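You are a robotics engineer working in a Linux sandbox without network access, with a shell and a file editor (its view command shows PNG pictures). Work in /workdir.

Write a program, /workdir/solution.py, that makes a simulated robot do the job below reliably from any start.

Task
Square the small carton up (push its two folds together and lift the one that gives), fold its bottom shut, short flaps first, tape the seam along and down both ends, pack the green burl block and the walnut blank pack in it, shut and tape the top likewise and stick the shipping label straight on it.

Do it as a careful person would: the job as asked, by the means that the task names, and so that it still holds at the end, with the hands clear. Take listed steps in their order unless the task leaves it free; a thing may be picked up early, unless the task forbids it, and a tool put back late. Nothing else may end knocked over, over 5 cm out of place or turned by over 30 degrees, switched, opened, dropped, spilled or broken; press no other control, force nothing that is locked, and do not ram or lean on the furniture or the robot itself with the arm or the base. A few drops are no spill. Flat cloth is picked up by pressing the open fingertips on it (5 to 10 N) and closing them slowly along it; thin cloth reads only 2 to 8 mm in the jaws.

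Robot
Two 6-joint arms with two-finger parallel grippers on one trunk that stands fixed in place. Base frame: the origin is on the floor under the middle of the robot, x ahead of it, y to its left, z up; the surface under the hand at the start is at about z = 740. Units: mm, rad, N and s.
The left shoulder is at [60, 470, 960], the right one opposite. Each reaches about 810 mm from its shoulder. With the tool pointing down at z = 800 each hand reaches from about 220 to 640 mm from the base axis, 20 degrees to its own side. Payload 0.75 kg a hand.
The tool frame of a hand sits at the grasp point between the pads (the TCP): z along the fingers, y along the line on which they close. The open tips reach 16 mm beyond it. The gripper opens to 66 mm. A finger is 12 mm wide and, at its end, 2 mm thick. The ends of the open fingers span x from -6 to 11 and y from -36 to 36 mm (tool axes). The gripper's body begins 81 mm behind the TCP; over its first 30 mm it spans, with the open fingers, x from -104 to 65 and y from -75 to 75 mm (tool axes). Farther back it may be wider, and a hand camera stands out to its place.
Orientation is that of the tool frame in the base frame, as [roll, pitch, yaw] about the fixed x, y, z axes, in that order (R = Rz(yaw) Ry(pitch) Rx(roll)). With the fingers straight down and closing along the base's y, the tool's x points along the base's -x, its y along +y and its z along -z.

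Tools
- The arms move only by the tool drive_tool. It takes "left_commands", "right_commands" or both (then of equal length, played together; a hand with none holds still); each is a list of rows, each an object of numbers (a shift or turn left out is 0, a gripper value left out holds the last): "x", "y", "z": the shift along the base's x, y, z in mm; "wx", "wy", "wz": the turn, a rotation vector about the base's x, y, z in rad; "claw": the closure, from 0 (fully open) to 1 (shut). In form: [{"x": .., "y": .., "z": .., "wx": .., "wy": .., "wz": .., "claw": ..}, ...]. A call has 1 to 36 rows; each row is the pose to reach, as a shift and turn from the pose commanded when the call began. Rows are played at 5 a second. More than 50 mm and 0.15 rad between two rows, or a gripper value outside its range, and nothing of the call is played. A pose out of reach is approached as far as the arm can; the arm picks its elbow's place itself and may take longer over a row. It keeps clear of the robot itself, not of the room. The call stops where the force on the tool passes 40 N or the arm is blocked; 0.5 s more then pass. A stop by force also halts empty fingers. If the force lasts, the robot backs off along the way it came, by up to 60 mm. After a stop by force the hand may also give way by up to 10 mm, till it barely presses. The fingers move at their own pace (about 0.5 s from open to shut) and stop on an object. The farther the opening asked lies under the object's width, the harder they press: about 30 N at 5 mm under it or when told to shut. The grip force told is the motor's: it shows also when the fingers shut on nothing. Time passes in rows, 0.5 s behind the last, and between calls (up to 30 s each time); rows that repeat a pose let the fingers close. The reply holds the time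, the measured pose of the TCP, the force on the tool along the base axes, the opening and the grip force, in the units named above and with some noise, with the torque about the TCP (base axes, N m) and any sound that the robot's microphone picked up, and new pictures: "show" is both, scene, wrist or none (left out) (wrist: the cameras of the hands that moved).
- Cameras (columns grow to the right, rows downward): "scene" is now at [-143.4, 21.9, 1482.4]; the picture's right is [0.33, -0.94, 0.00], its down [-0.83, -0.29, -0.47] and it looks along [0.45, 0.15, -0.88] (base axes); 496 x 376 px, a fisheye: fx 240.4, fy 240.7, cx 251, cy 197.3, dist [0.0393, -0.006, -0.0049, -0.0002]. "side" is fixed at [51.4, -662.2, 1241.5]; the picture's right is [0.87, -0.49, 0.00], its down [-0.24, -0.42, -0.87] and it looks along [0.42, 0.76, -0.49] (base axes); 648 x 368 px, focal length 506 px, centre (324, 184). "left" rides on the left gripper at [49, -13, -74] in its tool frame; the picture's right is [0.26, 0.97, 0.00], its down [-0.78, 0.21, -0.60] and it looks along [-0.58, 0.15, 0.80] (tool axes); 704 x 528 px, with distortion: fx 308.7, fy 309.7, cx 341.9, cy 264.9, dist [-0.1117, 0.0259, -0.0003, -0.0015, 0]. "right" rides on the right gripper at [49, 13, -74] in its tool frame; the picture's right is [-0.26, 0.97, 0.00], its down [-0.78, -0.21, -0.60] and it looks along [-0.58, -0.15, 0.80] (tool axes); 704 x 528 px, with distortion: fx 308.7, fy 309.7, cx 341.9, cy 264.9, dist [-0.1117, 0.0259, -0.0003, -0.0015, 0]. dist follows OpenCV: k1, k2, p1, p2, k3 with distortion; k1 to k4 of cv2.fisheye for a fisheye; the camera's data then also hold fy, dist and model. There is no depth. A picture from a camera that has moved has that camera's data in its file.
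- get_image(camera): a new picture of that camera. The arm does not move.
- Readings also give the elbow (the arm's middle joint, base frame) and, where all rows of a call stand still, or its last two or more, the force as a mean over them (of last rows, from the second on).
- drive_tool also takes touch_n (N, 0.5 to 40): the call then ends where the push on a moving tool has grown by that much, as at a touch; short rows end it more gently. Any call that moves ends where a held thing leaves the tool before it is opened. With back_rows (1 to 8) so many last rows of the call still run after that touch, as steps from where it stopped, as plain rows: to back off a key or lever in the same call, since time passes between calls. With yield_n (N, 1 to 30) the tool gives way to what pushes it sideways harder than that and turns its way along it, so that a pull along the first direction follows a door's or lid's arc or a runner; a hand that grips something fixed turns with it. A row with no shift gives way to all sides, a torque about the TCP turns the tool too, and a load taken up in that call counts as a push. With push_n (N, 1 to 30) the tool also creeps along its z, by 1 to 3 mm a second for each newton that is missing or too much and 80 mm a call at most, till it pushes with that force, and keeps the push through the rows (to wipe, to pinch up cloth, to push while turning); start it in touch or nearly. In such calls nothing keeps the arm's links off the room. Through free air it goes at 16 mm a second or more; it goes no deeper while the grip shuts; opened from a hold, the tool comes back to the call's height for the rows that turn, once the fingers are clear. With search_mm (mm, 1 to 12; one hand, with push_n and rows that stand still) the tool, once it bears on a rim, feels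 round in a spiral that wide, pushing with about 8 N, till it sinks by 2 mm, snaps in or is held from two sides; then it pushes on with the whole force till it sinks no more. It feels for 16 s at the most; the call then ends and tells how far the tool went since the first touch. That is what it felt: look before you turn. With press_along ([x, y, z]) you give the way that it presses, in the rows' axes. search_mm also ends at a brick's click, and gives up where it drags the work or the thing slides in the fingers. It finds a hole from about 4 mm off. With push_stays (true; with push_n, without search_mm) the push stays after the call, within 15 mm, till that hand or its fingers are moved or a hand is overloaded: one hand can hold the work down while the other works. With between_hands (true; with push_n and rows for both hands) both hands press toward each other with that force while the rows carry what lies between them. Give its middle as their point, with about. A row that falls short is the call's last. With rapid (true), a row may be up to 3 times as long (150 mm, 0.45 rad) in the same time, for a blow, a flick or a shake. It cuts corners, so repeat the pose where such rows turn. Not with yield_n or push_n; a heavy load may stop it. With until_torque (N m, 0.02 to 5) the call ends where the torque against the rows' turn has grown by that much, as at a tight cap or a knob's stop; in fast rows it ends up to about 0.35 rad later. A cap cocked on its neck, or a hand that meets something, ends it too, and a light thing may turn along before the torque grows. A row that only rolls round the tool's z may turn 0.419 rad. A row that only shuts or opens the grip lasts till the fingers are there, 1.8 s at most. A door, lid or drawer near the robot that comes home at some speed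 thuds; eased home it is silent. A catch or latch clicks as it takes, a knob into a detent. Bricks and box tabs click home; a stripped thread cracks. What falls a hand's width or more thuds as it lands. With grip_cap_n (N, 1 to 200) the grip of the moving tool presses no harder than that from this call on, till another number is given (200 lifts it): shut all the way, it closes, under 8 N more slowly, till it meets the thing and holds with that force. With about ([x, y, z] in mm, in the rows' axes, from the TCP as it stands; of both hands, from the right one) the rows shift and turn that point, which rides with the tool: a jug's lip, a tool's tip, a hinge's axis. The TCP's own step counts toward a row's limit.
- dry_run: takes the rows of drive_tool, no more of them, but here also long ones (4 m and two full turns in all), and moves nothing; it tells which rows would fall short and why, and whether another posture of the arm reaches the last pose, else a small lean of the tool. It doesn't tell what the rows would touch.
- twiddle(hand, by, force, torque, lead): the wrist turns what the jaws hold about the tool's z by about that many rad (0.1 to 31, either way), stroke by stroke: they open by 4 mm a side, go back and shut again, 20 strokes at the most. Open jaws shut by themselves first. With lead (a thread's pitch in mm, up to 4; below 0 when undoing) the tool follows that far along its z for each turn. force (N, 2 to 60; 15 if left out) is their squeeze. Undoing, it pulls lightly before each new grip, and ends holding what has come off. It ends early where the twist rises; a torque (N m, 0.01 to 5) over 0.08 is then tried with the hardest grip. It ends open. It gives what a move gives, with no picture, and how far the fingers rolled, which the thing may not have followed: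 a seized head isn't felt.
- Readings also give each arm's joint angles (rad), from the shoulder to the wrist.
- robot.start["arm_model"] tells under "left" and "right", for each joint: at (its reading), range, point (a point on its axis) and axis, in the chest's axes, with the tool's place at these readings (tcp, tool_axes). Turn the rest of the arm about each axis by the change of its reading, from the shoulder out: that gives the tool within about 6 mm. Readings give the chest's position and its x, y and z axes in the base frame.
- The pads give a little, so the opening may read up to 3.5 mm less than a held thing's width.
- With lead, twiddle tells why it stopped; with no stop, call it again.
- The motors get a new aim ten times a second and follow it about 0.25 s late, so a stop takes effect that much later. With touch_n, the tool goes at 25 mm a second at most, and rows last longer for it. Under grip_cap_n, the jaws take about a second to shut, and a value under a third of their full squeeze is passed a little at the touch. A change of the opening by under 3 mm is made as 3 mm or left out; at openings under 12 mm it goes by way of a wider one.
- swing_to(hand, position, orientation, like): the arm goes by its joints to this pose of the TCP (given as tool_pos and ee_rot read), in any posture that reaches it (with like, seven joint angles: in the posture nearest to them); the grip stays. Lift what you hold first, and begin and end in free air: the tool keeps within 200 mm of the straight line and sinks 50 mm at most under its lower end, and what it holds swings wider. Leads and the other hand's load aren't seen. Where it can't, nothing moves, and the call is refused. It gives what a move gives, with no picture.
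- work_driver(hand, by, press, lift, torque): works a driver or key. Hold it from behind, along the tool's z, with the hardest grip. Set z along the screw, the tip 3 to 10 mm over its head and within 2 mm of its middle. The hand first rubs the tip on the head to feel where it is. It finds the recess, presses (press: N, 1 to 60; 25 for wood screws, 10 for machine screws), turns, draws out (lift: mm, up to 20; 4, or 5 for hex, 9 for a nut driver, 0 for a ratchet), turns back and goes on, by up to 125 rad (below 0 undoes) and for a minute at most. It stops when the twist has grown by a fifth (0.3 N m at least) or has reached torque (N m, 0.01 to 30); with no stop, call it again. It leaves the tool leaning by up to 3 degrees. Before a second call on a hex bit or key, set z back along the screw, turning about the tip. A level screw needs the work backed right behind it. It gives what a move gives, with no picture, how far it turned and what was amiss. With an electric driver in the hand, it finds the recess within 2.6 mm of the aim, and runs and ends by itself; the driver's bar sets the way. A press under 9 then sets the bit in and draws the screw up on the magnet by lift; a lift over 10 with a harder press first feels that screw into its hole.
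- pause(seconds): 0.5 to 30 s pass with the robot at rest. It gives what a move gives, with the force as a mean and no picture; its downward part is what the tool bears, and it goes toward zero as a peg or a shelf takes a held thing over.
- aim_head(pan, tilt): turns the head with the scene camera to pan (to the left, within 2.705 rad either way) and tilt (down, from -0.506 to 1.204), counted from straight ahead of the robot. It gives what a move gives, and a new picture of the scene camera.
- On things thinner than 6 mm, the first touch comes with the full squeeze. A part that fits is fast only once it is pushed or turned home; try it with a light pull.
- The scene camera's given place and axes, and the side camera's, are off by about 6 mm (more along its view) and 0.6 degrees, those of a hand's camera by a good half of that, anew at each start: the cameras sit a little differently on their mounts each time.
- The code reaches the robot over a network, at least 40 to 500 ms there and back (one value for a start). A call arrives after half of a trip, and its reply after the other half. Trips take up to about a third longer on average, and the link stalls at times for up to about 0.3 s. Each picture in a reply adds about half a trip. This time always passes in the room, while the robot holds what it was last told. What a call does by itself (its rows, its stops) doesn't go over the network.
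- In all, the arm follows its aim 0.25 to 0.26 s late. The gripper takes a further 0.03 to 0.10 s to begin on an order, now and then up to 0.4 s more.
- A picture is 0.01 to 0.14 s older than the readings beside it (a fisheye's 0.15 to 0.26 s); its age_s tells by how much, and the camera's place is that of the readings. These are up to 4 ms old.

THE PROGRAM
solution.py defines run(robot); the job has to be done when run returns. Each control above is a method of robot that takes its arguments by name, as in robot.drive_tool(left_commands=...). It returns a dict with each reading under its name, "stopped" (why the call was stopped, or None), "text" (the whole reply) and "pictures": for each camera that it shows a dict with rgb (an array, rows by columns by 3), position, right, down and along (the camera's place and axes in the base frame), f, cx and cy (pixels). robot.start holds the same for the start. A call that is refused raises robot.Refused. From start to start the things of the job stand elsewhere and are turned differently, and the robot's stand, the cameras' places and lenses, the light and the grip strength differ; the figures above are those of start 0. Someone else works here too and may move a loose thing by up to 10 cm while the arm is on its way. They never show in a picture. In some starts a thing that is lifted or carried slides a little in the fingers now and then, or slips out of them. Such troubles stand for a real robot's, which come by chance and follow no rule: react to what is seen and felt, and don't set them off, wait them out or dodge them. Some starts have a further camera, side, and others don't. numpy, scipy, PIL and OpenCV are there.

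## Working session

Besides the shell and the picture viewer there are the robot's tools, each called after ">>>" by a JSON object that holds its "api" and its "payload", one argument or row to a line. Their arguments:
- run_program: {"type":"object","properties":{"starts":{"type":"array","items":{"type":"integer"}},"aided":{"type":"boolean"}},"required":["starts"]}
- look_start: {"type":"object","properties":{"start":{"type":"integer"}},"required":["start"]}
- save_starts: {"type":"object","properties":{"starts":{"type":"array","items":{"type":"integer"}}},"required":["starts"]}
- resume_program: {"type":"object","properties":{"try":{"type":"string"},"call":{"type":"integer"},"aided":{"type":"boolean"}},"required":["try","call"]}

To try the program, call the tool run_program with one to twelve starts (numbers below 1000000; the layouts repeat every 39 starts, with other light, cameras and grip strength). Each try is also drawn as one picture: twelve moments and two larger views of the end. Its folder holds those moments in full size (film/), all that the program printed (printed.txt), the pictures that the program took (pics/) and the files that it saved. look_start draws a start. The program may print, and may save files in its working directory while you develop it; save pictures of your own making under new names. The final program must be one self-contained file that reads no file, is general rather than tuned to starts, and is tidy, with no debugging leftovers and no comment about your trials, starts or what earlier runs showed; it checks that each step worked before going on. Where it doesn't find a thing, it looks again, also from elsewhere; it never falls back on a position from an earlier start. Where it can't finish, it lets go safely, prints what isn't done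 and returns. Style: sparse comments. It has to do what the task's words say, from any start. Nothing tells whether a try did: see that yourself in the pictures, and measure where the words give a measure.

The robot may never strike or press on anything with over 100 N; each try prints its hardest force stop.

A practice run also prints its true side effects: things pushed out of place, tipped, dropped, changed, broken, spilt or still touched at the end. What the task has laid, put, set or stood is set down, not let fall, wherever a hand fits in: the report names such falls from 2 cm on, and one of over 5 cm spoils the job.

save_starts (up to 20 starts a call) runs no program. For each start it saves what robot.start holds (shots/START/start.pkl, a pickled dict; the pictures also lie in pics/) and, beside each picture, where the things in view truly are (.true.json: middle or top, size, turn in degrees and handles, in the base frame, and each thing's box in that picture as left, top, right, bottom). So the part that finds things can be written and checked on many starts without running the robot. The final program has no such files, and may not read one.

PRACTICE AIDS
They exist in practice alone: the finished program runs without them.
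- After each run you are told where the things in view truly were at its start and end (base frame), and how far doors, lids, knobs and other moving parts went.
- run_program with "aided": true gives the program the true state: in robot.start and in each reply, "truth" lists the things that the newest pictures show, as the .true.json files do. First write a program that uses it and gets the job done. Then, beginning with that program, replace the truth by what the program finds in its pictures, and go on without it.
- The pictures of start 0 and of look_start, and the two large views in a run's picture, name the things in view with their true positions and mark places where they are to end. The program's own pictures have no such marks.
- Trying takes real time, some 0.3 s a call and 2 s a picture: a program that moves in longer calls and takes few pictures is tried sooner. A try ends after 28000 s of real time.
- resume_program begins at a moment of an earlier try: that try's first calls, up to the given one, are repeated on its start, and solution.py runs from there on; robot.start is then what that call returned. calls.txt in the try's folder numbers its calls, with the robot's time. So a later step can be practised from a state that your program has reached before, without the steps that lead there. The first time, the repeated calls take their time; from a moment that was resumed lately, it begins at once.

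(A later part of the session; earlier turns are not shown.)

```bash
cd /workdir; cat src/c_carton.py src/d1_fit.py src/d2_eyes.py
```

```text
TABLE = 740.0
LONG, SHORT, DEEP, FLAP, CARD = 220.0, 150.0, 101.0, 76.0, 3.6
LYING = np.array([[0, 0, 1], [1, 0, 0], [0, 1, 0.0]])


def panels(angle=90.0, upper=(0, 0, 0, 0), lower=(0, 0, 0, 0)):
    """Pose and half sizes of the walls, the upper and the lower flaps, each four in the order -y, +x, +y, -x.

    The carton's frame has x along the seam and z along the tube; a panel's z points outward."""
    a = math.radians(angle)
    d = vec(-math.cos(a), math.sin(a), 0) * SHORT / 2
    corners = [-X * LONG / 2 - d, X * LONG / 2 - d, X * LONG / 2 + d, -X * LONG / 2 + d]
    walls, flaps = [], {1: [], -1: []}
    for i in range(4):
        p, q = corners[i], corners[(i + 1) % 4]
        along, half = unit(q - p), np.linalg.norm(q - p) / 2
        out, reach = np.cross(along, Z), DEEP / 2 - CARD * (i % 2)
        walls.append((pose((p + q) / 2 + out * CARD / 2, np.column_stack([along, Z, out])), vec(half, reach, CARD / 2)))
        for s, bends in ((1, upper), (-1, lower)):
            b = math.radians(bends[i])
            up, face = s * Z * math.cos(b) - out * math.sin(b), out * math.cos(b) + s * Z * math.sin(b)
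            middle = (p + q) / 2 + s * Z * reach + up * FLAP / 2 + face * CARD / 2
            flaps[s].append((pose(middle, np.column_stack([np.cross(up, face), up, face])), vec(half - 3, FLAP / 2, CARD / 2)))
    return walls + flaps[1] + flaps[-1]


class Carton:
    """It lies on a long wall, stands on its open flaps, or stands on its shut bottom.

    The state holds x, y, yaw, the walls' angle, a rise and the four upper flaps' angles."""

    def __init__(self, stance, state):
        self.stance, self.state = stance, np.array(state, float)
        x, y, self.yaw, self.angle, rise = self.state[:5]
        self.flaps = self.state[5:]
        self.base = placed(x, y, TABLE + rise, self.yaw)
        a = math.radians(self.angle)
        self.frame = self.base @ {"lying": pose((0, -SHORT / 2 * math.cos(a), CARD + SHORT / 2 * math.sin(a)), LYING),
                                  "on flaps": pose((FLAP + DEEP / 2) * Z), "on bottom": pose((CARD + DEEP / 2) * Z)}[stance]
        self.rim = shifted(self.frame, DEEP / 2 * Z)
        self.lower = np.full(4, 90.0 if stance == "on bottom" else 0.0)
        self.panels = [(self.frame @ T, half) for T, half in panels(self.angle, self.flaps, self.lower)]

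    @staticmethod
    def at(stance, T, flaps=(0, 0, 0, 0), angle=90):
        return Carton(stance, (*T[:2, 3], heading(T), angle, 0, *flaps))

    def bounds(self):
        p = apply(inv(self.base), np.vstack([apply(T, CORNERS * half) for T, half in self.panels]))
        return self.base @ pose((p.max(0) + p.min(0)) / 2), (p.max(0) - p.min(0)) / 2

    def edges(self):
        edges, weights = [], []
        for i, (T, (hx, hy, _)) in enumerate(self.panels[:8 if self.stance == "on bottom" else 12]):
            n, wall = 4 if i % 2 else 6, i < 4
            edges.append(rectangle(T, hx + CARD / 2 * wall, hy + CARD / 2 * wall, (n, 3, n, 0) if wall else (0, 2, n, 2)))
            if wall:
                weights += [abs(self.lower[i]) > 15] * n + [1] * 3 + [abs(self.flaps[i]) > 15] * n
            else:
                weights += [0.6] * 2 + [1] * n + [0.6] * 2
        return np.vstack(edges), np.array(weights, float), [(T, vec(hx - 2, hy - 2 + 2 * (i < 4), 0.4)) for i, (T, (hx, hy, _)) in enumerate(self.panels)]


STEP = 0.5
CORNERS = np.array([(a, b, c) for a in (-1, 1) for b in (-1, 1) for c in (-1, 1)], float)


def pieces(a, b, n):
    p = np.linspace(a, b, n + 1)
    return np.stack([p[:-1], p[1:]], 1)


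def outline(points, counts):
    """Short pieces along a closed polygon; a side with a count of 0 is left out."""
    return np.vstack([pieces(a, b, n) for a, b, n in zip(points, np.roll(points, -1, 0), counts) if n])


def rectangle(T, hx, hy, counts, z=0.0):
    return outline(apply(T, [(-hx, -hy, z), (hx, -hy, z), (hx, hy, z), (-hx, hy, z)]), counts)


def circle(T, centre, r, n):
    a = np.linspace(0, 2 * math.pi, n, endpoint=False)
    return outline(apply(T, np.column_stack([np.cos(a), np.sin(a), 0 * a]) * r * (1 + 3.3 / n ** 2) + centre), [1] * n)


def screened(eye, points, solids):
    """Which points lie behind one of the boxes, each a pose and half sizes."""
    out = np.zeros(len(points), bool)
    for T, half in solids:
        o, p = apply(inv(T), eye), apply(inv(T), points)
        d = p - o + 1e-9
        a, b = (-half - o) / d, (half - o) / d
        enter, leave = np.minimum(a, b).max(1), np.maximum(a, b).min(1)
        out |= (enter < leave) & (enter < 1 - 4 / np.linalg.norm(d, axis=1))
    return out


class View(Camera):
    """A picture in which models are fitted by their edges."""

    def __init__(self, picture, mount=np.eye(4)):
        super().__init__(picture)
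        self.T = self.T @ mount
        self.image = self.rgb.astype(np.float32) / 160
        self.hidden = np.zeros(self.rgb.shape[:2], np.float32)

    def sample(self, image, px, border=0):
        flat = px.reshape(len(px), -1, 2).astype(np.float32)
        out = cv2.remap(image, flat, None, cv2.INTER_LINEAR, borderMode=cv2.BORDER_CONSTANT, borderValue=(border,) * 3)
        return out.reshape(px.shape[:-1] + image.shape[2:])

    def responses(self, ends, reach, gate):
        """For each piece, how much of an edge the picture shows at offsets across it (0 to 1), and where it is hidden."""
        along = ends[:, 1] - ends[:, 0]
        normal = along[:, ::-1] * (1, -1) / (np.linalg.norm(along, axis=1, keepdims=True) + 1e-9)
        offsets = np.arange(-reach - 2, reach + 2 + STEP, STEP)
        px = ends[:, :1, None] + np.linspace(0.06, 0.94, 8)[:, None, None] * along[:, None, None] + offsets[:, None] * normal[:, None, None]
        colour = self.sample(self.image, px).mean(1)
        a, b = colour[:, 2:-6], colour[:, 6:-2]
        rise = np.linalg.norm(b - a, axis=2) + 1e-3
        d = np.log((b + 0.05) / (a + 0.05))
        contrast = np.sqrt(d.mean(2) ** 2 + 9 * d.var(2)) * gate(colour[:, :-8], colour[:, 8:]) / 0.045
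        contrast = ndimage.maximum_filter1d(contrast, 3, axis=1) ** 2
        hidden = ndimage.maximum_filter1d(self.sample(self.hidden, px, 1).max(1), 5, axis=1)[:, 4:-4] > 0.3
        return (rise / ndimage.maximum_filter1d(rise, 9, axis=1)) ** 2 * contrast / (contrast + 1), hidden, normal

    def fit(self, model, guess, spread, gate, rounds=3, start=None):
        """The parameters near guess at which the model's edges lie on the picture's, and the share of them found.

        model gives pieces of edges (in space, or seen by a camera of its own), their weights and boxes that may hide them."""
        guess, spread = np.array(guess, float), np.array(spread, float)
        x, rng = np.array(guess if start is None else start, float), np.random.default_rng(0)
        for k in range(rounds):
            edges, weights, solids = model(x)
            use = (weights > 0) & ~screened(self.T[:3, 3], edges.mean(1), solids)
            ends = self.project(edges[use])
            slopes = np.stack([self.project(model(x + d)[0][use].mean(1)) - self.project(edges[use].mean(1)) for d in np.diag(spread / 20)], -1) * 20
            width = 0.4 ** k
            reach = int(np.clip(np.percentile(np.linalg.norm(slopes, axis=(1, 2)), 90) * 2.2 * width + 3, 4, 40))
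            response, hidden, normal = self.responses(ends, reach, gate)
            slopes = np.einsum("ni,nij->nj", normal, slopes)
            weight = weights[use] * np.clip(np.linalg.norm(ends[:, 1] - ends[:, 0], axis=1) / 6, 0, 1)
            table = np.where(hidden, 0.3, response) * weight[:, None]
            step = search(table, slopes / STEP, (x - guess) / spread, width, rng)
            x = x + step * spread
        at = np.arange(len(table)), np.clip(np.rint(slopes @ step / STEP + reach / STEP).astype(int), 0, table.shape[1] - 1)
        shown = weight * ~hidden[at]
        return x, float(ndimage.maximum_filter1d(response, 3, axis=1)[at] @ shown / (shown.sum() + 2))


def search(table, slopes, offset, width, rng):
    """The step that moves all rows of the table onto their highest values, found by narrowing down random tries."""
    n, size = table.shape
    mean, root = np.zeros(len(offset)), np.eye(len(offset)) * width * 1.2
    rows = np.arange(n) * size
    for _ in range(14):
        tries = mean + rng.standard_normal((1200, len(mean))) @ root.T
        blur = np.median(np.linalg.norm(slopes @ root, axis=1)) * 0.25
        smooth = ndimage.gaussian_filter1d(ndimage.maximum_filter1d(table, 1 + 2 * int(blur / 2), axis=1), max(blur / 2, 0.6), axis=1).ravel()
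        d = np.clip(tries @ slopes.T + size // 2, 0, size - 1.001)
        i = d.astype(int)
        score = (smooth[rows + i] * (1 + i - d) + smooth[rows + i + 1] * (d - i)).sum(1) - 0.25 * ((tries + offset) ** 2).sum(1)
        best = tries[np.argsort(score)[-90:]]
        mean, root = best.mean(0), np.linalg.cholesky(np.cov(best.T).reshape(root.shape) + 0.12 * root @ root.T)
    return mean


def tint(colour):
    """Red and blue against green, whatever the brightness."""
    c = np.log(colour + 0.05)
    return np.stack([c[..., 0] - c[..., 1], c[..., 2] - c[..., 1]], -1)


def like(colour, wanted, width):
    return np.exp(-0.5 * ((tint(colour) - wanted) ** 2).sum(-1) / width ** 2)


PLATFORM = np.array([(-242, -605, 833), (178, -605, 833), (178, 605, 833), (-242, 605, 833)], float)
WOOD, GREY, RED, ORANGE = vec(0, 0), vec(-0.18, 0.31), vec(0.83, 0.13), vec(0.26, -0.57)
BLOCKS = {"green burl block": (vec(120, 45, 34), vec(-0.75, -0.03), 0.2), "walnut blank pack": (vec(130, 44, 22), vec(0.23, -0.11), 0.07)}
LABEL, LABEL_Z = vec(114, 76), 815.0
ROLL = vec(39, 8, 29)
CELL = 4.0


def grid(us, vs):
    return np.array([(u, v) for u in us for v in vs], float)


def ring(centre, r):
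    a = np.linspace(0, 2 * math.pi, 10, endpoint=False)
    return np.column_stack([np.cos(a), np.sin(a)]) * r + centre


def white(colour):
    return like(colour, GREY, 0.15) * np.clip((colour.mean(-1) - 1.05) / 0.25, 0, 1)


def match(view, z, area, turns, marks, pad=70):
    """The place and turn at which a pattern shows best in a level plane, and how well (0 to 1).

    A mark holds a map over the picture, the points where it is high and those where it is low."""
    xs, ys = (np.arange(a - pad * CELL, b + pad * CELL, CELL) for a, b in area)
    px = view.project(np.stack([*np.meshgrid(xs, ys, indexing="ij"), np.full((len(xs), len(ys)), z)], -1))
    maps = [view.sample(m.astype(np.float32), px) for m, _, _ in marks]
    best = (-1.0,)
    for yaw in turns:
        def mean(m, points):
            cells = np.rint(np.reshape(points, (-1, 2)) @ rz(math.radians(yaw))[:2, :2].T / CELL).astype(int) + pad
            return sum(m[i:i + len(xs) - 2 * pad, j:j + len(ys) - 2 * pad] for i, j in cells) / max(len(cells), 1)

        score = np.prod([np.clip(mean(m, high) - mean(m, low), 0, 1) + 0.1 for m, (_, high, low) in zip(maps, marks)], 0)
        i, j = np.unravel_index(score.argmax(), score.shape)
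        best = max(best, (score[i, j] ** (1 / len(marks)) - 0.1, xs[i + pad], ys[j + pad], yaw))
    return best[1:], best[0]


def find_table_edge(view):
    xs, ys = np.arange(200, 400, 2.0), np.arange(-600, 200, 10.0)
    colour = np.median(view.sample(view.image, view.project(np.stack([*np.meshgrid(xs, ys, indexing="ij"), np.full((len(xs), len(ys)), TABLE)], -1))), 1)
    return xs[np.argmax((like(colour, WOOD, 0.1) > 0.5) & (colour.mean(1) > 0.78))]


def find_block(view, name, floor, area=((200, 640), (-350, 520))):
    size, shade, width = BLOCKS[name]
    hx, hy, h = size / (2, 2, 1)
    own, light = like(view.image, shade, width) * (view.image.mean(2) > 0.3), white(view.image)
    ends = grid((hx - 32, hx - 20, hx - 8), (-12, 0, 12))
    guess, score = match(view, floor + h, area, range(-90, 90, 10),
                         [(own, ends, []), (own, -ends, []), (light, grid((-10, 0, 10), (-12, 0, 12)), grid((-10, 10), (-34, 34)))], 20)
    if score < 0.35:
        return None

    def model(x):
        T = placed(*x[:2], floor, x[2])
        edges = np.vstack([rectangle(T, hx, hy, (5, 2, 5, 2), z) for z in (0, h)] + [pieces(*apply(T, [(s * hx, t * hy, 0), (s * hx, t * hy, h)]), 1) for s, t in grid((-1, 1), (-1, 1))])
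        return edges, np.ones(len(edges)), [(shifted(T, h / 2 * Z), size / 2 - 1)]

    x, found = view.fit(model, guess, (5, 5, 6), lambda a, b: np.maximum(like(a, shade, width * 1.5), like(b, shade, width * 1.5)) * 0.5)
    return placed(*x[:2], floor, x[2]) if found > 0.25 else None


def find_label(view):
    light = white(view.image)
    dark = like(view.image, GREY, 0.12) * (view.image.mean(2) < 0.9)
    hx, hy = LABEL / 2
    side = grid((-20, 0, 20, 40), (hy + 9,))
    guess, score = match(view, LABEL_Z, ((380, 760), (-200, 450)), range(-70, 71, 5),
                         [(light, grid((-50, -25, 0, 25, 50), (-32, 0, 32)), []), (dark, side, []), (dark, side * (1, -1), []), (dark, grid((hx + 12,), (-25, 0, 25)), [])], 24)
    if score < 0.35:
        return None

    def model(x):
        edges = rectangle(placed(*x[:2], LABEL_Z, x[2]), hx, hy, (4, 3, 4, 3))
        return edges, np.ones(len(edges)), []

    x, found = view.fit(model, guess, (5, 5, 5), lambda a, b: np.clip(np.log((b.mean(-1) + 0.05) / (a.mean(-1) + 0.05)), 0, 1) * (a.mean(-1) < 1.2) * 0.2)
    return placed(*x[:2], LABEL_Z, x[2]) if found > 0.4 else None


def gun_edges(T):
    roll, hub = [circle(T, ROLL + z * Z, 54, 12) for z in (-24, 24)], circle(T, ROLL + 25 * Z, 38, 10)
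    handle = [rectangle(T @ pose((-87, -17, 29)), 66, 11, (4, 0, 4, 1), z) for z in (-12, 12)]
    edges = np.vstack([*roll, hub, *handle])
    solids = [(T @ pose(ROLL, rot(Z, t)), vec(49, 19, 23)) for t in (0, 45, 90, 135)] + [(T @ pose((-87, -17, 29)), vec(65, 10, 11))]
    return edges, np.ones(len(edges)), solids


def gun_colour(a, b):
    return np.max([like(c, shade, 0.2) for c in (a, b) for shade in (RED, ORANGE)], 0) * 0.3


def find_gun(view):
    red, orange = like(view.image, RED, 0.25), like(view.image, ORANGE, 0.2)
    along = np.arange(-140, -30, 15)
    guess, score = match(view, TABLE + 48, ((220, 680), (-950, -100)), range(-180, 180, 8),
                         [(red, ring(ROLL[:2], 26), []), (orange, ring(ROLL[:2], 47), []), (red, grid(along, (-17,)), grid(along, (-45, 11)))], 42)
    if score < 0.35:
        return None
    x, found = view.fit(lambda x: gun_edges(placed(*x[:2], TABLE, x[2])), guess, (5, 5, 5), gun_colour)
    return placed(*x[:2], TABLE, x[2]) if found > 0.3 else None


def find_flat(view):
    """The frame of the flat carton: under the middle of the wall that lies on the table, y toward the left fold."""
    woody = like(view.image, WOOD, 0.15) > 0.5
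    light = np.where(woody, np.clip(np.log(view.image.mean(2) + 0.01) + 2 * tint(view.image)[..., 0], -0.2, 0.3), 0) * 6
    hx, left, right = DEEP / 2 + FLAP, LONG / 2, -LONG / 2 - SHORT
    xs, ys, band = np.linspace(-hx + 12, hx - 12, 10), np.linspace(right + 12, left - 12, 14), vec(7, 14, 30)
    marks = [(light, grid(part, y - s * band), grid(part, y + s * band)) for y, s in ((left, 1), (right, -1)) for part in np.split(xs, 2)]
    marks += [(light, grid(s * (hx - band), ys), grid(s * (hx + band), ys)) for s in (1, -1)]
    guess, score = match(view, TABLE + 7, ((280, 600), (-400, 120)), np.arange(-60, 61, 2.5), marks, 82)

    def model(x):
        T = placed(*x[:2], TABLE, x[2])
        edges = outline(apply(T, [(-hx, right, 12), (hx, right, 12), (hx, left, 7), (-hx, left, 7)]), (6, 8, 6, 8))
        return edges, np.ones(len(edges)), []

    x, found = view.fit(model, guess, (5, 5, 2), lambda a, b: like(b, WOOD, 0.1) * (b.mean(-1) > a.mean(-1)) * 1.5)
    return placed(*x[:2], TABLE, x[2]) if score > 0.2 and found > 0.4 else None


def find_carton(view, box, spread=(12, 12, 5), walls=4, flaps=12):
    """The carton near its expected state, and how well its edges were found."""
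    spread = np.concatenate([spread, [walls, 1], np.broadcast_to(flaps, 4)])
    x, found = view.fit(lambda x: Carton(box.stance, x).edges(), box.state, spread,
                        lambda a, b: np.maximum(like(a, WOOD, 0.12), like(b, WOOD, 0.12)), 4)
    return Carton(box.stance, x), found


class Eyes:
    def __init__(self, rig):
        self.rig, self.mount = rig, np.eye(4)

    def view(self, picture):
        """The picture with its colours measured against the table's and the arms blanked out."""
        view = View(picture, self.mount)
        spots = np.column_stack([grid(range(310, 540, 8), range(-700, 200, 8)), np.full(29 * 113, TABLE)])
        view.image /= np.median(view.sample(view.image, view.project(spots[None]))[0], 0)
        arms = np.zeros(view.hidden.shape, np.uint8)
        for arm in (self.rig.left, self.rig.right):
            _, elbow, wrist = forward(arm.side, arm.q, True)
            p, r = arm.balls(arm.q)
            links = np.vstack([np.linspace(shoulder(arm.side), elbow, 9), np.linspace(elbow, wrist, 9)])
            for c, size in zip(np.vstack([p, links]), np.append(r + 22, [55] * 18)):
                cv2.circle(arms, tuple(map(int, view.project(c))), int(size * view.K[0, 0] / np.linalg.norm(c - view.T[:3, 3])) + 1, 1, -1)
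        grey = (tint(view.image)[..., 1] > 0.15) & (view.image.mean(2) < 1.1) | (view.image.mean(2) < 0.25)
        view.hidden = ((arms > 0) & grey | (ndimage.maximum_filter(view.rgb.max(2), 3) < 12)).astype(np.float32)
        return view

    def calibrate(self, picture):
        """Find how the head camera sits on its mount from the outline of the robot's own platform."""
        view, edges = self.view(picture), outline(PLATFORM, (10, 30, 10, 30))
        shade = np.median(view.sample(view.image, view.project(pieces((100, -300, 833), (100, 300, 833), 30))).reshape(-1, 3), 0)

        def offset(x):
            return pose(x[:3], from_rotvec(np.radians(x[3:])))

        def gate(a, b):
            level = np.exp(-(np.log(b.mean(-1) / shade.mean() + 1e-3) / 0.5) ** 4)
            return level * like(b, tint(shade), 0.07) * np.clip((tint(b) - tint(a))[..., 1] / 0.06, 0, 1)

        x, found = view.fit(lambda x: (apply(view.T @ inv(view.T @ offset(x)), edges), np.ones(len(edges)), []), np.zeros(6), (4, 4, 7, 0.5, 0.5, 0.5), gate, 4)
        self.mount = self.mount @ offset(x)
        return found > 0.6
```

```bash
cd /workdir; cat src/e_moves.py
```

```text
def tilted(side, tilt, turn=0):
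    """Fingers leaning in from the arm's own side. Turn 0 closes along y, 90 has the camera outside, -90 inside."""
    s = SIGN[side]
    return rot(X, s * tilt) @ rot(Z, s * turn) @ DOWN


def leaning(toward, tilt, camera=-X):
    """Tool axes with the wrist leaning by tilt toward a level direction."""
    return aim(-(Z * math.cos(math.radians(tilt)) + unit(toward) * math.sin(math.radians(tilt))), camera)


def tip(p, R, offset=(0, 0, 16)):
    return pose(np.asarray(p, float) - R @ np.asarray(offset, float), R)


def clearance(path, boxes):
    """How far the body of the hand stays from these boxes."""
    body = HULL[HULL[:, 2] < -70]
    p = np.array([apply(T, body[:, :3]) for T in path])
    return min(((outside(p, *box) - body[:, 3]).min() for box in boxes), default=99.0)


def best(choices, score, enough=0.2):
    """The first choice that scores well enough, or else the least bad one."""
    tried = []
    for choice in choices:
        tried.append((score(choice), choice))
        if tried[-1][0] >= enough:
            break
    return max(tried, key=lambda t: t[0])[1]


def easiest(side, paths, boxes=()):
    return best(paths, lambda path: min(ease(side, path)[0], (clearance(path, boxes) + 6) / 80))


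def rest(rig, *arms):
    rig.travel({a: pose((270, -420 * SIGN[a.side], 1090), DOWN) for a in arms or (rig.left, rig.right)})


def drag(rig, C, D):
    """Slide the flat carton from the pose C to D under both hands."""
    L, R = rig.left, rig.right
    spots = {a: easiest(a.side, ([W @ tip((x, y, z), rot(Z, turn) @ tilted(a.side, tilt, roll)) for W in (C, D)]
                                 for tilt in tilts for x in (0, -40) for turn in (0, -heading(C))))[0]
             for a, y, z, tilts, roll in ((L, 40, 10, (30, 38), -90), (R, -170, 12, (20, 32), 90))}
    spots = {a: inv(C) @ T for a, T in spots.items()}
    rig.travel({a: shifted(C @ T, Z * 90) for a, T in spots.items()}, {L: 40, R: 40})
    rig.drive({a: [shifted(C @ T, Z * 12)] for a, T in spots.items()})
    rig.drive({a: [C @ T] for a, T in spots.items()}, efforts={L: -8 * Z, R: -8 * Z}, speed=40)
    way = [blend(C, D, s) for s in np.linspace(0, 1, 6)[1:]]
    pull = unit(D[:3, 3] - C[:3, 3] + 1e-6) * 4 - 8 * Z
    rig.drive({a: [W @ T for W in way] for a, T in spots.items()}, efforts={L: pull, R: pull}, speed=80, spin=0.4)
    rig.drive({a: [a.goal, shifted(a.goal, 30 * Z), shifted(a.goal, 130 * Z - SIGN[a.side] * 140 * Y)] for a in spots})


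def fold_at(deg):
    """The right fold in the flat carton's frame when the walls stand at deg, and the way from it to the left fold."""
    a = math.radians(deg)
    p = vec(0, -LONG / 2 - SHORT * math.cos(a), CARD + SHORT * math.sin(a))
    return p, unit(vec(0, LONG / 2, CARD) - p)


def left_stop(C, y, z, tilt=37):
    return C @ tip((0, y, z), tilted("left", tilt, -90), (3.5, 0, 16))


def crack_open(rig, C, effort):
    """Push the folds together and lift the right one. The left hand stays behind as a stop."""
    L, R = rig.left, rig.right
    ey, edges = C[:3, 1], {L: vec(3.5, 0, 16), R: vec(-3.5, 0, 16)}

    def right(y, z, tilt=17):
        return C @ tip((0, y, z), tilted("right", tilt, 90), edges[R])

    def places():
        return [apply(inv(C), apply(a.read, edges[a])) for a in (L, R)]

    rig.travel({L: left_stop(C, 124, 70, 26), R: right(-277, 70)}, {L: 40, R: 40})
    rig.drive({L: [left_stop(C, 124, 14, 26)], R: [right(-277, 14)]})
    for a in (L, R):
        rig.go(a, shifted(a.goal, -28 * Z), touch_n=4)
    rig.drive({L: [L.goal], R: [R.goal]}, efforts={L: -12 * Z, R: -4 * Z})
    l, r = places()
    rig.go(R, right(-238, r[2]), effort=4 * ey - 3 * Z, speed=30)
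    l[1], r[1] = (p[1] for p in places())
    stop = left_stop(C, *l[1:], 26)
    rig.drive({L: [stop], R: [right(*r[1:])]}, efforts={L: -effort * ey - 14 * Z, R: effort * ey - 3 * Z}, speed=25)
    state(rig, 'pressed %s %s' % (l, r))
    if L.force @ ey < 10 or R.force @ ey > -10:
        raise Failed("a finger slid over its fold")
    angles, forces = [8, 14, 22, 32, 42, 50], [effort, effort, 24, 20, 18, 18]
    arc = {t: right(*(r + fold_at(t)[0] - fold_at(2)[0])[1:], 17 - 0.3 * t) for t in angles}
    rig.drive({L: [stop] * 6, R: list(arc.values())}, speed=45,
              efforts={L: [-f * ey - 12 * Z for f in forces], R: [f * C[:3, :3] @ fold_at(t)[1] for t, f in zip(angles, forces)]})
    snap(rig, 'arc')
    rig.drive({L: [stop] * 3, R: [arc[32], arc[22], arc[14]]}, speed=80,
              efforts={L: [-f * ey - 10 * Z for f in (10, 6, 3)], R: [f * ey for f in (10, 6, 0)]})
    rig.drive({L: [left_stop(C, *l[1:])], R: [shifted(arc[14], -35 * ey)]}, efforts={L: -10 * Z})
    rig.go(R, shifted(R.goal, 60 * Z - 20 * ey))


def set_stop(rig, C):
    L = rig.left
    rig.travel({L: left_stop(C, 124, 70)}, {L: 40})
    rig.go(L, left_stop(C, 124, 14))
    rig.go(L, shifted(L.goal, -28 * Z), touch_n=4)
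    rig.go(L, effort=-10 * Z)


def fork(C, deg, width=40, back=0):
    """The right hand with a finger on either side of the raised fold."""
    tilt = np.interp(deg, (95, 140), (40, 22))
    t, a = math.radians(tilt), math.radians(max(deg, 90 - tilt))
    upper = fold_at(deg)[0] + vec(0, width * (math.cos(t) + math.sin(t) / math.tan(a)) - 3, CARD)
    return C @ tip(upper, tilted("right", tilt), (0, width / 2, 16 + back))


def raise_walls(rig, C, angle):
    """Push the raised fold up against the left hand's stop, then pin the carton down and take that hand away."""
    L, R = rig.left, rig.right
    ey, stop = C[:3, 1], L.goal
    rig.travel({R: shifted(fork(C, angle, back=55), -10 * ey)}, {R: 40})
    rig.go(R, shifted(fork(C, angle), -10 * ey), speed=60)
    C = shifted(C, ey * (apply(inv(C), apply(stop, (3.5, 0, 16)))[1] - LONG / 2 - 3))
    angles = angle + (90 - angle) * vec(0, 0.07, 0.18, 0.38, 0.6, 0.8, 1)
    forces = [6, 12, 13, 14, 14, 13, 12]
    rig.drive({L: [stop] * 7, R: [fork(C, t) for t in angles]}, speed=70,
              efforts={L: [-0.6 * f * ey - 12 * Z for f in forces], R: [f * C[:3, :3] @ fold_at(t)[1] for t, f in zip(angles, forces)]})
    rig.go(R, fork(C, 93), effort=7 * ey - 20 * Z, speed=40)
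    rig.go(L, stop, shifted(stop, 14 * ey + 8 * Z), shifted(stop, 45 * ey + 70 * Z), shifted(stop, 190 * ey + 170 * Z))


def overbend(rig, C):
    """The creases spring back, so the walls are pressed over as far as they go."""
    R, ey = rig.right, C[:3, 1]
    angles = np.linspace(100, 146, 5)
    rig.drive({R: [fork(C, t) for t in angles]}, efforts={R: [5 * ey - np.interp(t, (100, 120), (18, 12)) * Z for t in angles]}, speed=60, hold=10)
    snap(rig, 'over')
    rig.go(R, *[fork(C, t) for t in np.linspace(146, 80, 6)[1:]], fork(C, 80, back=60), speed=80)


def pin_down(rig, C, angle):
    R = rig.right
    rig.travel({R: fork(C, angle, back=55)}, {R: 40})
    rig.go(R, fork(C, angle), speed=60)
    rig.go(R, effort=-10 * Z)
    rig.go(R, fork(C, 93), effort=7 * C[:3, 1] - 20 * Z, speed=40)


def tumble_paths(start, end, width, top, angles, tilts):
    """Both hands' ways, and the directions that they squeeze in."""
    way = [(blend(start, end, s) @ pose(R=rot(Y, np.interp(s, (0, 1), angles))), np.interp(s, (0, 1), tilts)) for s in np.linspace(0, 1, 9)]
    way = way[:1] + [(shifted(W, (top - W[2, 3]) * Z), t) for W, t in way] + [(shifted(way[-1][0], -3 * Z), tilts[1])]
    paths = {a: [W @ tip((0, -s * width / 2, 0), tilted(a, t, 90)) for W, t in way] for a, s in SIGN.items()}
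    return paths, {a: np.array([s * W[:3, 1] for W, t in way]) for a, s in SIGN.items()}


def tumble(rig, *plan, squeeze=16):
    """Squeeze the carton between both hands and tip it over about y.

    It goes between level frames midway between the fingertips; at an angle of 0 the hands lie flat."""
    L, R = rig.left, rig.right
    paths, inward = ({a: d[a.side] for a in (L, R)} for d in tumble_paths(*plan))
    rig.travel({a: posture(a.side, shifted(p[0], -30 * inward[a][0] + 90 * Z), *p) for a, p in paths.items()}, {L: 50, R: 50})
    rig.drive({a: [shifted(p[0], -25 * inward[a][0])] for a, p in paths.items()})
    rig.drive({a: p[:1] for a, p in paths.items()}, speed=50)
    rig.drive({a: p[:1] for a, p in paths.items()}, efforts={a: squeeze * f[0] for a, f in inward.items()})
    state(rig, 'squeezed')
    rig.drive({a: p[1:-1] for a, p in paths.items()}, efforts={a: squeeze * f[1:-1] for a, f in inward.items()}, speed=120)
    snap(rig, 'turned')
    rig.drive({a: p[-1:] for a, p in paths.items()}, efforts={a: squeeze * f[-1] for a, f in inward.items()}, speed=50)
    rig.drive({a: [a.goal, shifted(a.goal, -25 * f[-1] + 8 * Z), shifted(a.goal, -70 * f[-1] + 130 * Z)] for a, f in inward.items()})


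def on_flap(B, out, deg, r, off=0.0):
    """A point on the outer face of the flap that looks out along this axis of the rim B, when it is folded in by deg."""
    b = math.radians(deg)
    hinge = out * SHORT / 2 if out[1] else out * LONG / 2 - Z * CARD
    up, face = Z * math.cos(b) - out * math.sin(b), out * math.cos(b) + Z * math.sin(b)
    return apply(B, hinge + up * r + face * CARD + out * off)


def sliding(A, B):
    return [shifted(blend(A, B, s), 6 * Z) for s in np.linspace(0, 1, 7)] + [B]


def flap_grip(stations, angle):
    """The right hand's path for taking the long flap on the -y side and leading the rim through these frames."""
    hinge = pose((0, -SHORT / 2 - CARD / 2, 0), rot(X, -angle))
    way = stations[:1] + [W for A, B in zip(stations, stations[1:]) for W in sliding(A, B)]
    grips = [hinge @ pose(52 * Z, rot(Z, turn) @ DOWN @ rot(Y, slant)) for slant in (0, -20, 20) for turn in (0, 180)]
    return easiest("right", ([way[0] @ G @ pose(-60 * Z)] + [W @ G for W in way] + [way[-1] @ G @ pose(-60 * Z)] for G in grips))


def take_flap(rig, stations, angle):
    """Returns the tool's pose in the frame of the rim."""
    R, path = rig.right, flap_grip(stations, angle)
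    rig.travel({R: posture("right", *path)}, {R: 60})
    rig.go(R, path[1], speed=100)
    rig.go(R, opening=0, hold=6, grip_cap_n=20)
    state(rig, 'flap')
    return inv(stations[0]) @ path[1]


def slide(rig, G, B):
    R = rig.right
    rig.go(R, *[W @ G for W in sliding(R.goal @ inv(G), B)], speed=100)


def release_flap(rig):
    R = rig.right
    rig.go(R, opening=50, hold=3)
    rig.go(R, R.goal @ pose(-65 * Z))


def flap_paths(B, left, steps, width, pad=1, slants=(0, 15, -15, 28, -28), shift=0):
    """Both hands' ways for pushing two opposite flaps with the outer (1) or the inner (-1) finger's pad.

    A step holds the flap's angle, the radius of the touch, a distance off the flap and the tool's tilt."""
    paths = {}
    for side, out in (("left", left), ("right", -left)):
        way, choices = B[:3, :3] @ out, []
        camera = np.cross(Z, way)
        camera *= np.sign(camera @ (shoulder(side) - B[:3, 3]))
        for slant in slants:
            for c in (camera, -camera):
                axes = [leaning(way, step[3], c) @ rot(Y, -slant) for step in steps]
                finger = vec(0, np.sign(axes[0][:, 1] @ way) * pad * width / 2, 16)
                choices.append([tip(on_flap(B, out, *step[:3]) - c * shift, A, finger) for step, A in zip(steps, axes)])
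        paths[side] = easiest(side, choices)
    return paths


def spread_paths(B):
    steps = [(0, 115, -16, 25), (0, 56, -16, 25)] + [(5 - t, 56, 0, 25 + t / 10) for t in (10, 30, 55, 80)] + [(-30, 58, 0, 28), (-15, 125, 0, 25)]
    return flap_paths(B, Y, steps, 44, -1)


def short_paths(B):
    steps = ((0, 105, 17, 24), (0, 56, 17, 24), (0, 56, 0, 24), (25, 56, 0, 24), (50, 54, 0, 24), (75, 50, 0, 24),
             (100, 46, 0, 24), (125, 48, 0, 18), (145, 50, 0, 12), (160, 50, 0, 10), (125, 48, 0, 18), (95, 48, 0, 24), (20, 70, 0, 24), (-10, 95, 0, 24))
    return flap_paths(B, -X, steps, 36, slants=(10, 15), shift=9)


def long_paths(B, flare):
    steps = [(-flare, 110, 15, 28), (-flare, 56, 15, 28)] + [(t, 56, 0, 28) for t in np.linspace(-flare, 0, 3)]
    return flap_paths(B, Y, steps + [(25, 56, 0, 30), (50, 52, 0, 36), (72, 46, 0, 42), (92, 40, 0, 44)], 30)


def approach(rig, paths, opening):
    paths = {a: paths[a.side] for a in (rig.left, rig.right)}
    rig.travel({a: posture(a.side, *p) for a, p in paths.items()}, {a: opening for a in paths})
    return paths


def spread_flaps(rig, B):
    paths = approach(rig, spread_paths(B), 44)
    rig.drive({a: p[1:-2] for a, p in paths.items()}, speed=80, hold=5)
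    rig.drive({a: p[-2:] for a, p in paths.items()})


def fold_short_flaps(rig, B, seconds):
    """The flaps are held far down inside until their creases have set."""
    paths = approach(rig, short_paths(B), 36)
    rig.drive({a: p[1:5] for a, p in paths.items()}, speed=80)
    outward = {a: SIGN[a.side] * B[:3, 0] for a in paths}
    rig.drive({a: p[5:10] for a, p in paths.items()}, speed=80,
              efforts={a: [7 * (math.sin(t) * d - math.cos(t) * Z) for t in np.radians([0, 10, 35, 55, 70])] for a, d in outward.items()})
    rig.call("pause", seconds=seconds)
    snap(rig, 'short140')
    rig.drive({a: p[10:] for a, p in paths.items()})
    rig.drive({a: [shifted(a.goal, 25 * Z + 50 * d)] for a, d in outward.items()})


def fold_long_flaps(rig, B, flare):
    paths = approach(rig, long_paths(B, flare), 30)
    rig.drive({a: p[1:] for a, p in paths.items()}, speed=80)
    rig.drive({a: p[-1:] for a, p in paths.items()}, efforts={a: -8 * Z for a in paths}, hold=2)
    snap(rig, 'long90')


def straddling(B):
    toward = B[:3, :3] @ rot(Z, -20) @ -X
    axes = leaning(toward, 28, toward)
    finger = vec(0, 35 * np.sign(axes[:, 1] @ B[:3, 1]), 16)
    steps = ((30, 50, 40), (35, 50, 5), (55, 47, 0), (75, 44, 0), (90, 42, 0))
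    return [tip(on_flap(B, Y, *step) - 56 * B[:3, 0], axes, finger) for step in steps]


def straddle(rig, B):
    """Hold both long flaps down with the left hand; the right one lets go."""
    L, R, way = rig.left, rig.right, straddling(B)
    rig.go(L, L.goal, shifted(L.goal, 35 * Z + 20 * B[:3, 1]), shifted(L.goal, 85 * Z + 25 * B[:3, 1]))
    rig.travel({L: posture("left", *way)}, {L: 66})
    rig.go(L, *way[1:], speed=60)
    rig.seat(L, -14 * Z)
    rig.go(R, R.goal, shifted(R.goal, 30 * Z), shifted(R.goal, 90 * Z - 110 * B[:3, 1]))


def block_grip(height):
    """The hand leans along the block, which it takes off its middle so that the camera fits into the carton."""
    return pose((-30, 0, height + 2), leaning(X, 28, X))


def at_block(A, height, boxes):
    return easiest("left", ([shifted(G, 90 * Z), G, shifted(G, 110 * Z)] for G in (A @ placed(0, 0, 0, t) @ block_grip(height) for t in (0, 180))), boxes)


def packing(B, floor, height):
    """The way over the left flap and down into the middle of the carton, with the block across the seam."""
    G = pose(vec(*B[:2, 3], floor), B[:3, :3] @ rot(Z, 90)) @ block_grip(height)
    top, left = (B[2, 3] + FLAP + 15 - floor) * Z, B[:3, 1]
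    return [shifted(G, d) for d in (top + 120 * left, top + 15 * left, top - 60 * Z, 15 * Z, -2 * Z)]


def check_grip(arm, low, high, what):
    if not low < arm.opening < high:
        arm.carry()
        raise Failed(f"{what} isn't in the hand")


def take_block(rig, path, height):
    L = rig.left
    rig.travel({L: posture("left", *path)}, {L: 66})
    rig.go(L, path[1], speed=100)
    rig.go(L, opening=0, hold=4, grip_cap_n=200)
    check_grip(L, 17, 50, "the block")
    L.carry(1.5, balls=[(*apply(inv(block_grip(height)), (x, 0, height / 2)), 28) for x in (-45, 0, 45)])
    rig.go(L, path[2])
    check_grip(L, 17, 50, "the block")


def put_block(rig, path):
    L = rig.left
    rig.travel({L: posture("left", *path)})
    check_grip(L, 17, 50, "the block")
    rig.go(L, *path[1:-1], speed=100)
    rig.go(L, path[-1], speed=40)
    state(rig, 'down')
    L.carry()
    rig.go(L, opening=62, hold=2)
    rig.go(L, *path[-2::-1])


ROLLER, ROLLER_R = vec(141.5, -50.5, 29), 12.0
GUN_BALLS = np.array([(39, 8, 29, 60), (125, -38, 29, 36), (-135, -17, 29, 20), (-95, -17, 29, 20), (-40, -12, 29, 35)], float)
GUN_GRIP = pose((-38, -17, 33), rot(Y, -45) @ rot(Z, 180) @ DOWN)
GUN_CARRY = pose((-40, -17, 33), DOWN)


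def turning(A, B):
    a, b = A @ GUN_CARRY, B @ GUN_CARRY
    turn = (heading(B) - heading(A) + 200) % 360 - 200
    way = [pose(a[:3, 3] + s * (b - a)[:3, 3] + 5 * Z, rot(Z, s * turn) @ a[:3, :3]) for s in np.linspace(0, 1, 7)]
    return [shifted(a, 80 * Z), a, *way, b, shifted(b, 80 * Z)]


def turn_gun(rig, A, B):
    R, way = rig.right, turning(A, B)
    rig.travel({R: posture("right", *way)}, {R: 60})
    rig.go(R, way[1])
    rig.go(R, opening=0, hold=4, grip_cap_n=200)
    check_grip(R, 15, 32, "the tape gun")
    rig.go(R, *way[2:-1], effort=2 * Z, speed=120)
    rig.go(R, opening=50, hold=2)
    rig.go(R, way[-1])


def raising(A, G=GUN_GRIP):
    """The hand's way from the lying gun to the hanging one. The nose stays on the table while it would else sink in the jaws."""
    nose, way = apply(A, (150, -17, 0)), []
    for deg in np.linspace(0, 90, 10):
        W = pose(nose, rot(A[:3, 1], deg)) @ pose(-nose) @ A @ G
        way.append(shifted(W, ((A @ G)[:3, 3] - W[:3, 3]) * (0.7, 0.7, 0) + Z * max(deg - 55, 0) * 1.5))
    return [shifted(way[0], 80 * Z), *way, shifted(way[-1], 120 * Z)]


def hold_gun(arm, G):
    arm.carry(5, *apply(inv(G), [(20, 0, 29), ROLLER]), np.column_stack([apply(inv(G), GUN_BALLS[:, :3]), GUN_BALLS[:, 3]]))


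def take_gun(rig, A):
    R, way = rig.right, raising(A)
    rig.travel({R: posture("right", *way)}, {R: 56})
    rig.go(R, way[1])
    rig.go(R, opening=0, hold=4, grip_cap_n=200)
    check_grip(R, 15, 32, "the tape gun")
    R.carry(3)
    rig.go(R, *way[2:8], speed=100)
    hold_gun(R, GUN_GRIP)
    rig.go(R, *way[8:])
    check_grip(R, 15, 32, "the tape gun")


def put_gun(rig, A, G):
    R, way = rig.right, raising(A, G)
    rig.travel({R: way[-1]})
    rig.go(R, *way[-2:7:-1])
    R.carry(3)
    rig.go(R, *way[7:0:-1], speed=100)
    R.carry()
    rig.go(R, shifted(way[1], -2 * Z))
    rig.go(R, opening=50, hold=2)
    rig.go(R, way[0])


def gun_at(B, x, z, lean, y=0.0):
    """The gun's pose with its roller at x, y, z over the shut carton and its handle leaning toward the far end."""
    axes = rot(Y, lean) @ np.column_stack([-Z, X, -Y])
    return B @ pose(vec(x, y, z + CARD) - axes @ ROLLER, axes)


def taping(B, G=GUN_GRIP):
    return [gun_at(B, *p) @ G for p in ((110, 40, 10), (140, -55, 12), (0, 12, 10), (-130, 8, -60), (-126, -58, -60), (-170, -45, -20))]


def press_roller(rig, way, force):
    """Bring the roller against a wall. The wrist's torque tells its load better than the arm's force does."""
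    R, total, effort = rig.right, np.zeros(3), NO_FORCE
    lever = np.cross(R.goal[:3, :3] @ R.points[1], -way)
    free = R.moment
    for _ in range(14):
        load = (R.moment - free) @ lever / (lever @ lever)
        note('     load %.1f at %.1f' % (load, total @ way))
        if effort.any() and abs(load - force) < 0.5:
            break
        if load > 1.6 and not effort.any():
            step, effort = -load / 0.35, way * force
        else:
            step = np.clip((force - load) / 0.35, -6, 6) if effort.any() else 5
        total += step * way
        rig.go(R, shifted(R.goal, step * way), effort=effort, speed=30)
    else:
        raise Failed("the roller didn't meet the carton")
    return total


def tape_seam(rig, B, G):
    """Roll up the far wall, along the seam and down the near wall, and cut. Returns the rips heard on these three stretches."""
    L, R = rig.left, rig.right
    ex, ey = B[:3, 0], B[:3, 1]
    off, rips = np.zeros(3), []

    def at(x, z, lean):
        return shifted(gun_at(B, x, z, lean) @ G, off)

    def count():
        rips.append(sum("rip" in s for s in rig.sounds))
        rig.sounds.clear()

    rig.go(R, at(150, 20, 12), at(152, -20, 12), at(150, -55, 12), speed=100)
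    rig.go(R, at(142, -55, 12), speed=30)
    off += press_roller(rig, -ex, 5.2) + 16 * ex
    gsnap(rig, 'pressed')
    rig.sounds.clear()
    rig.go(R, at(126, -10, 12), at(125, 22, 10), effort=R.effort, speed=30)
    count()
    rig.drive({R: [at(108, 20, 10), at(100, 12, 10)]}, efforts={R: [-2 * ex, -3 * Z - 2 * ex]}, speed=30)
    off += rig.seat(R, -7 * Z)
    gsnap(rig, 'on top')
    rig.go(R, at(10, 12, 10), effort=-7 * Z - 2 * ex, speed=50)
    gsnap(rig, 'half')
    side = tip(apply(B, (0, 58, CARD)), tilted("left", 42, -90))
    rig.go(L, L.goal, shifted(L.goal, 25 * Z + 10 * Y - 15 * ex))
    rig.go(L, shifted(side, 40 * Z + 25 * Y - 50 * ex), opening=40)
    rig.go(L, shifted(side, 10 * Z), side, speed=60)
    rig.seat(L, -18 * Z)
    rig.go(R, at(-95, 12, 5), effort=-7 * Z - 2 * ex, speed=50)
    count()
    gsnap(rig, 'near end')
    rig.drive({R: [at(-108, 12, -25), at(-122, 10, -50), at(-136, 4, -60), at(-128, -10, -60)]}, speed=30,
              efforts={R: [-7 * Z - 2 * ex, -4 * Z - 2 * ex, -2 * Z, 2 * ex]})
    off += rig.seat(R, 10 * ex)
    gsnap(rig, 'seated')
    rig.sounds.clear()
    rig.go(R, at(-128, -58, -60), effort=10 * ex, speed=25)
    count()
    gsnap(rig, 'near wall')
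    rig.go(R, at(-129, -58, -42), at(-137, -58, -26), effort=8 * ex, speed=30, spin=0.4)
    rig.go(R, at(-170, -45, -20), speed=40)
    rig.go(R, at(-180, 45, -20), gun_at(B, -150, 70, 0, -120) @ G)
    rig.go(L, L.goal, shifted(L.goal, 40 * Z), shifted(L.goal, 110 * ey + 110 * Z))
    return rips


PINCH = vec(-40, 0, 0)


def label_paths(A, P, boxes):
    """The left hand's ways for drawing the label off the feeder at A and for laying it down at P, free end first."""
    def ways(turn, pitch):
        G = tip(PINCH, rot(Z, turn) @ aim(rot(Y, pitch) @ X, Y))
        back, forth = rot(Z, turn) @ -X, rot(Z, turn) @ X
        reach = (LABEL / 2 - PINCH[:2]) @ np.abs(forth[:2])
        take = [A @ shifted(G, d) for d in (70 * back + 50 * Z, 35 * back + 12 * Z, 0 * Z, 25 * Z - 15 * X, 75 * Z - 50 * X, 130 * Z - 70 * X)]
        lay = [P @ shifted(G, reach * ((1 - math.cos(a)) * forth + math.sin(a) * Z) + up * Z)
               for a, up in zip(np.radians(pitch * vec(1, 1, 0.66, 0.33, 0)), (60, 8, 2, 2, 2))]
        return take, lay + [P @ shifted(G, d) for d in (9 * Z + 4 * back, 12 * Z + 45 * back, 70 * Z + 70 * back)]

    def score(pair):
        return min(min(ease("left", path)[0], (clearance(path, boxes) + 10) / 80) for path in pair)

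    return best((ways(turn, pitch) for turn in (0, -15, 15, -30, -45, -60) for pitch in (32, 40)), score, 0.12)


def take_label(rig, path):
    L = rig.left
    rig.travel({L: posture("left", *path)}, {L: 36})
    rig.go(L, *path[1:3], speed=60)
    lsnap(rig, 'at label')
    rig.go(L, opening=0, hold=5, grip_cap_n=200)
    lsnap(rig, 'pinched')
    rig.go(L, *path[3:], speed=60)
    L.carry(balls=[(0, 0, z, 40) for z in (50, 90)])
    lsnap(rig, 'lifted')


def thumb(P, x, z=0.0):
    """The right hand's fingertips side by side on the label."""
    toward = P[:3, :3] @ rot(Z, -35) @ X
    return tip(apply(P, (x, 0, z)), aim(-Z * 0.97 + toward * -0.26, -P[:3, 0]))


def lay_label(rig, path, P):
    L, R = rig.left, rig.right
    rig.travel({L: posture("left", *path)})
    lsnap(rig, 'over')
    rig.go(L, *path[1:5], speed=40)
    lsnap(rig, 'laid')
    L.carry()
    rig.travel({R: thumb(P, 40, 70)}, {R: 40})
    rig.go(R, thumb(P, 40), speed=50)
    rig.seat(R, -10 * Z)
    lsnap(rig, 'pinned')
    rig.go(L, path[5], opening=14, hold=3)
    rig.go(L, path[6], speed=40)
    rig.go(L, path[7])
    lsnap(rig, 'let go')
    rest(rig, L)


def smooth_label(rig, P):
    R = rig.right
    level = apply(inv(P), apply(R.goal, (0, 0, 16)))[2]
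    rig.go(R, thumb(P, -46, level), effort=-8 * Z, speed=40)
    rig.go(R, R.goal, shifted(R.goal, 60 * Z))
```

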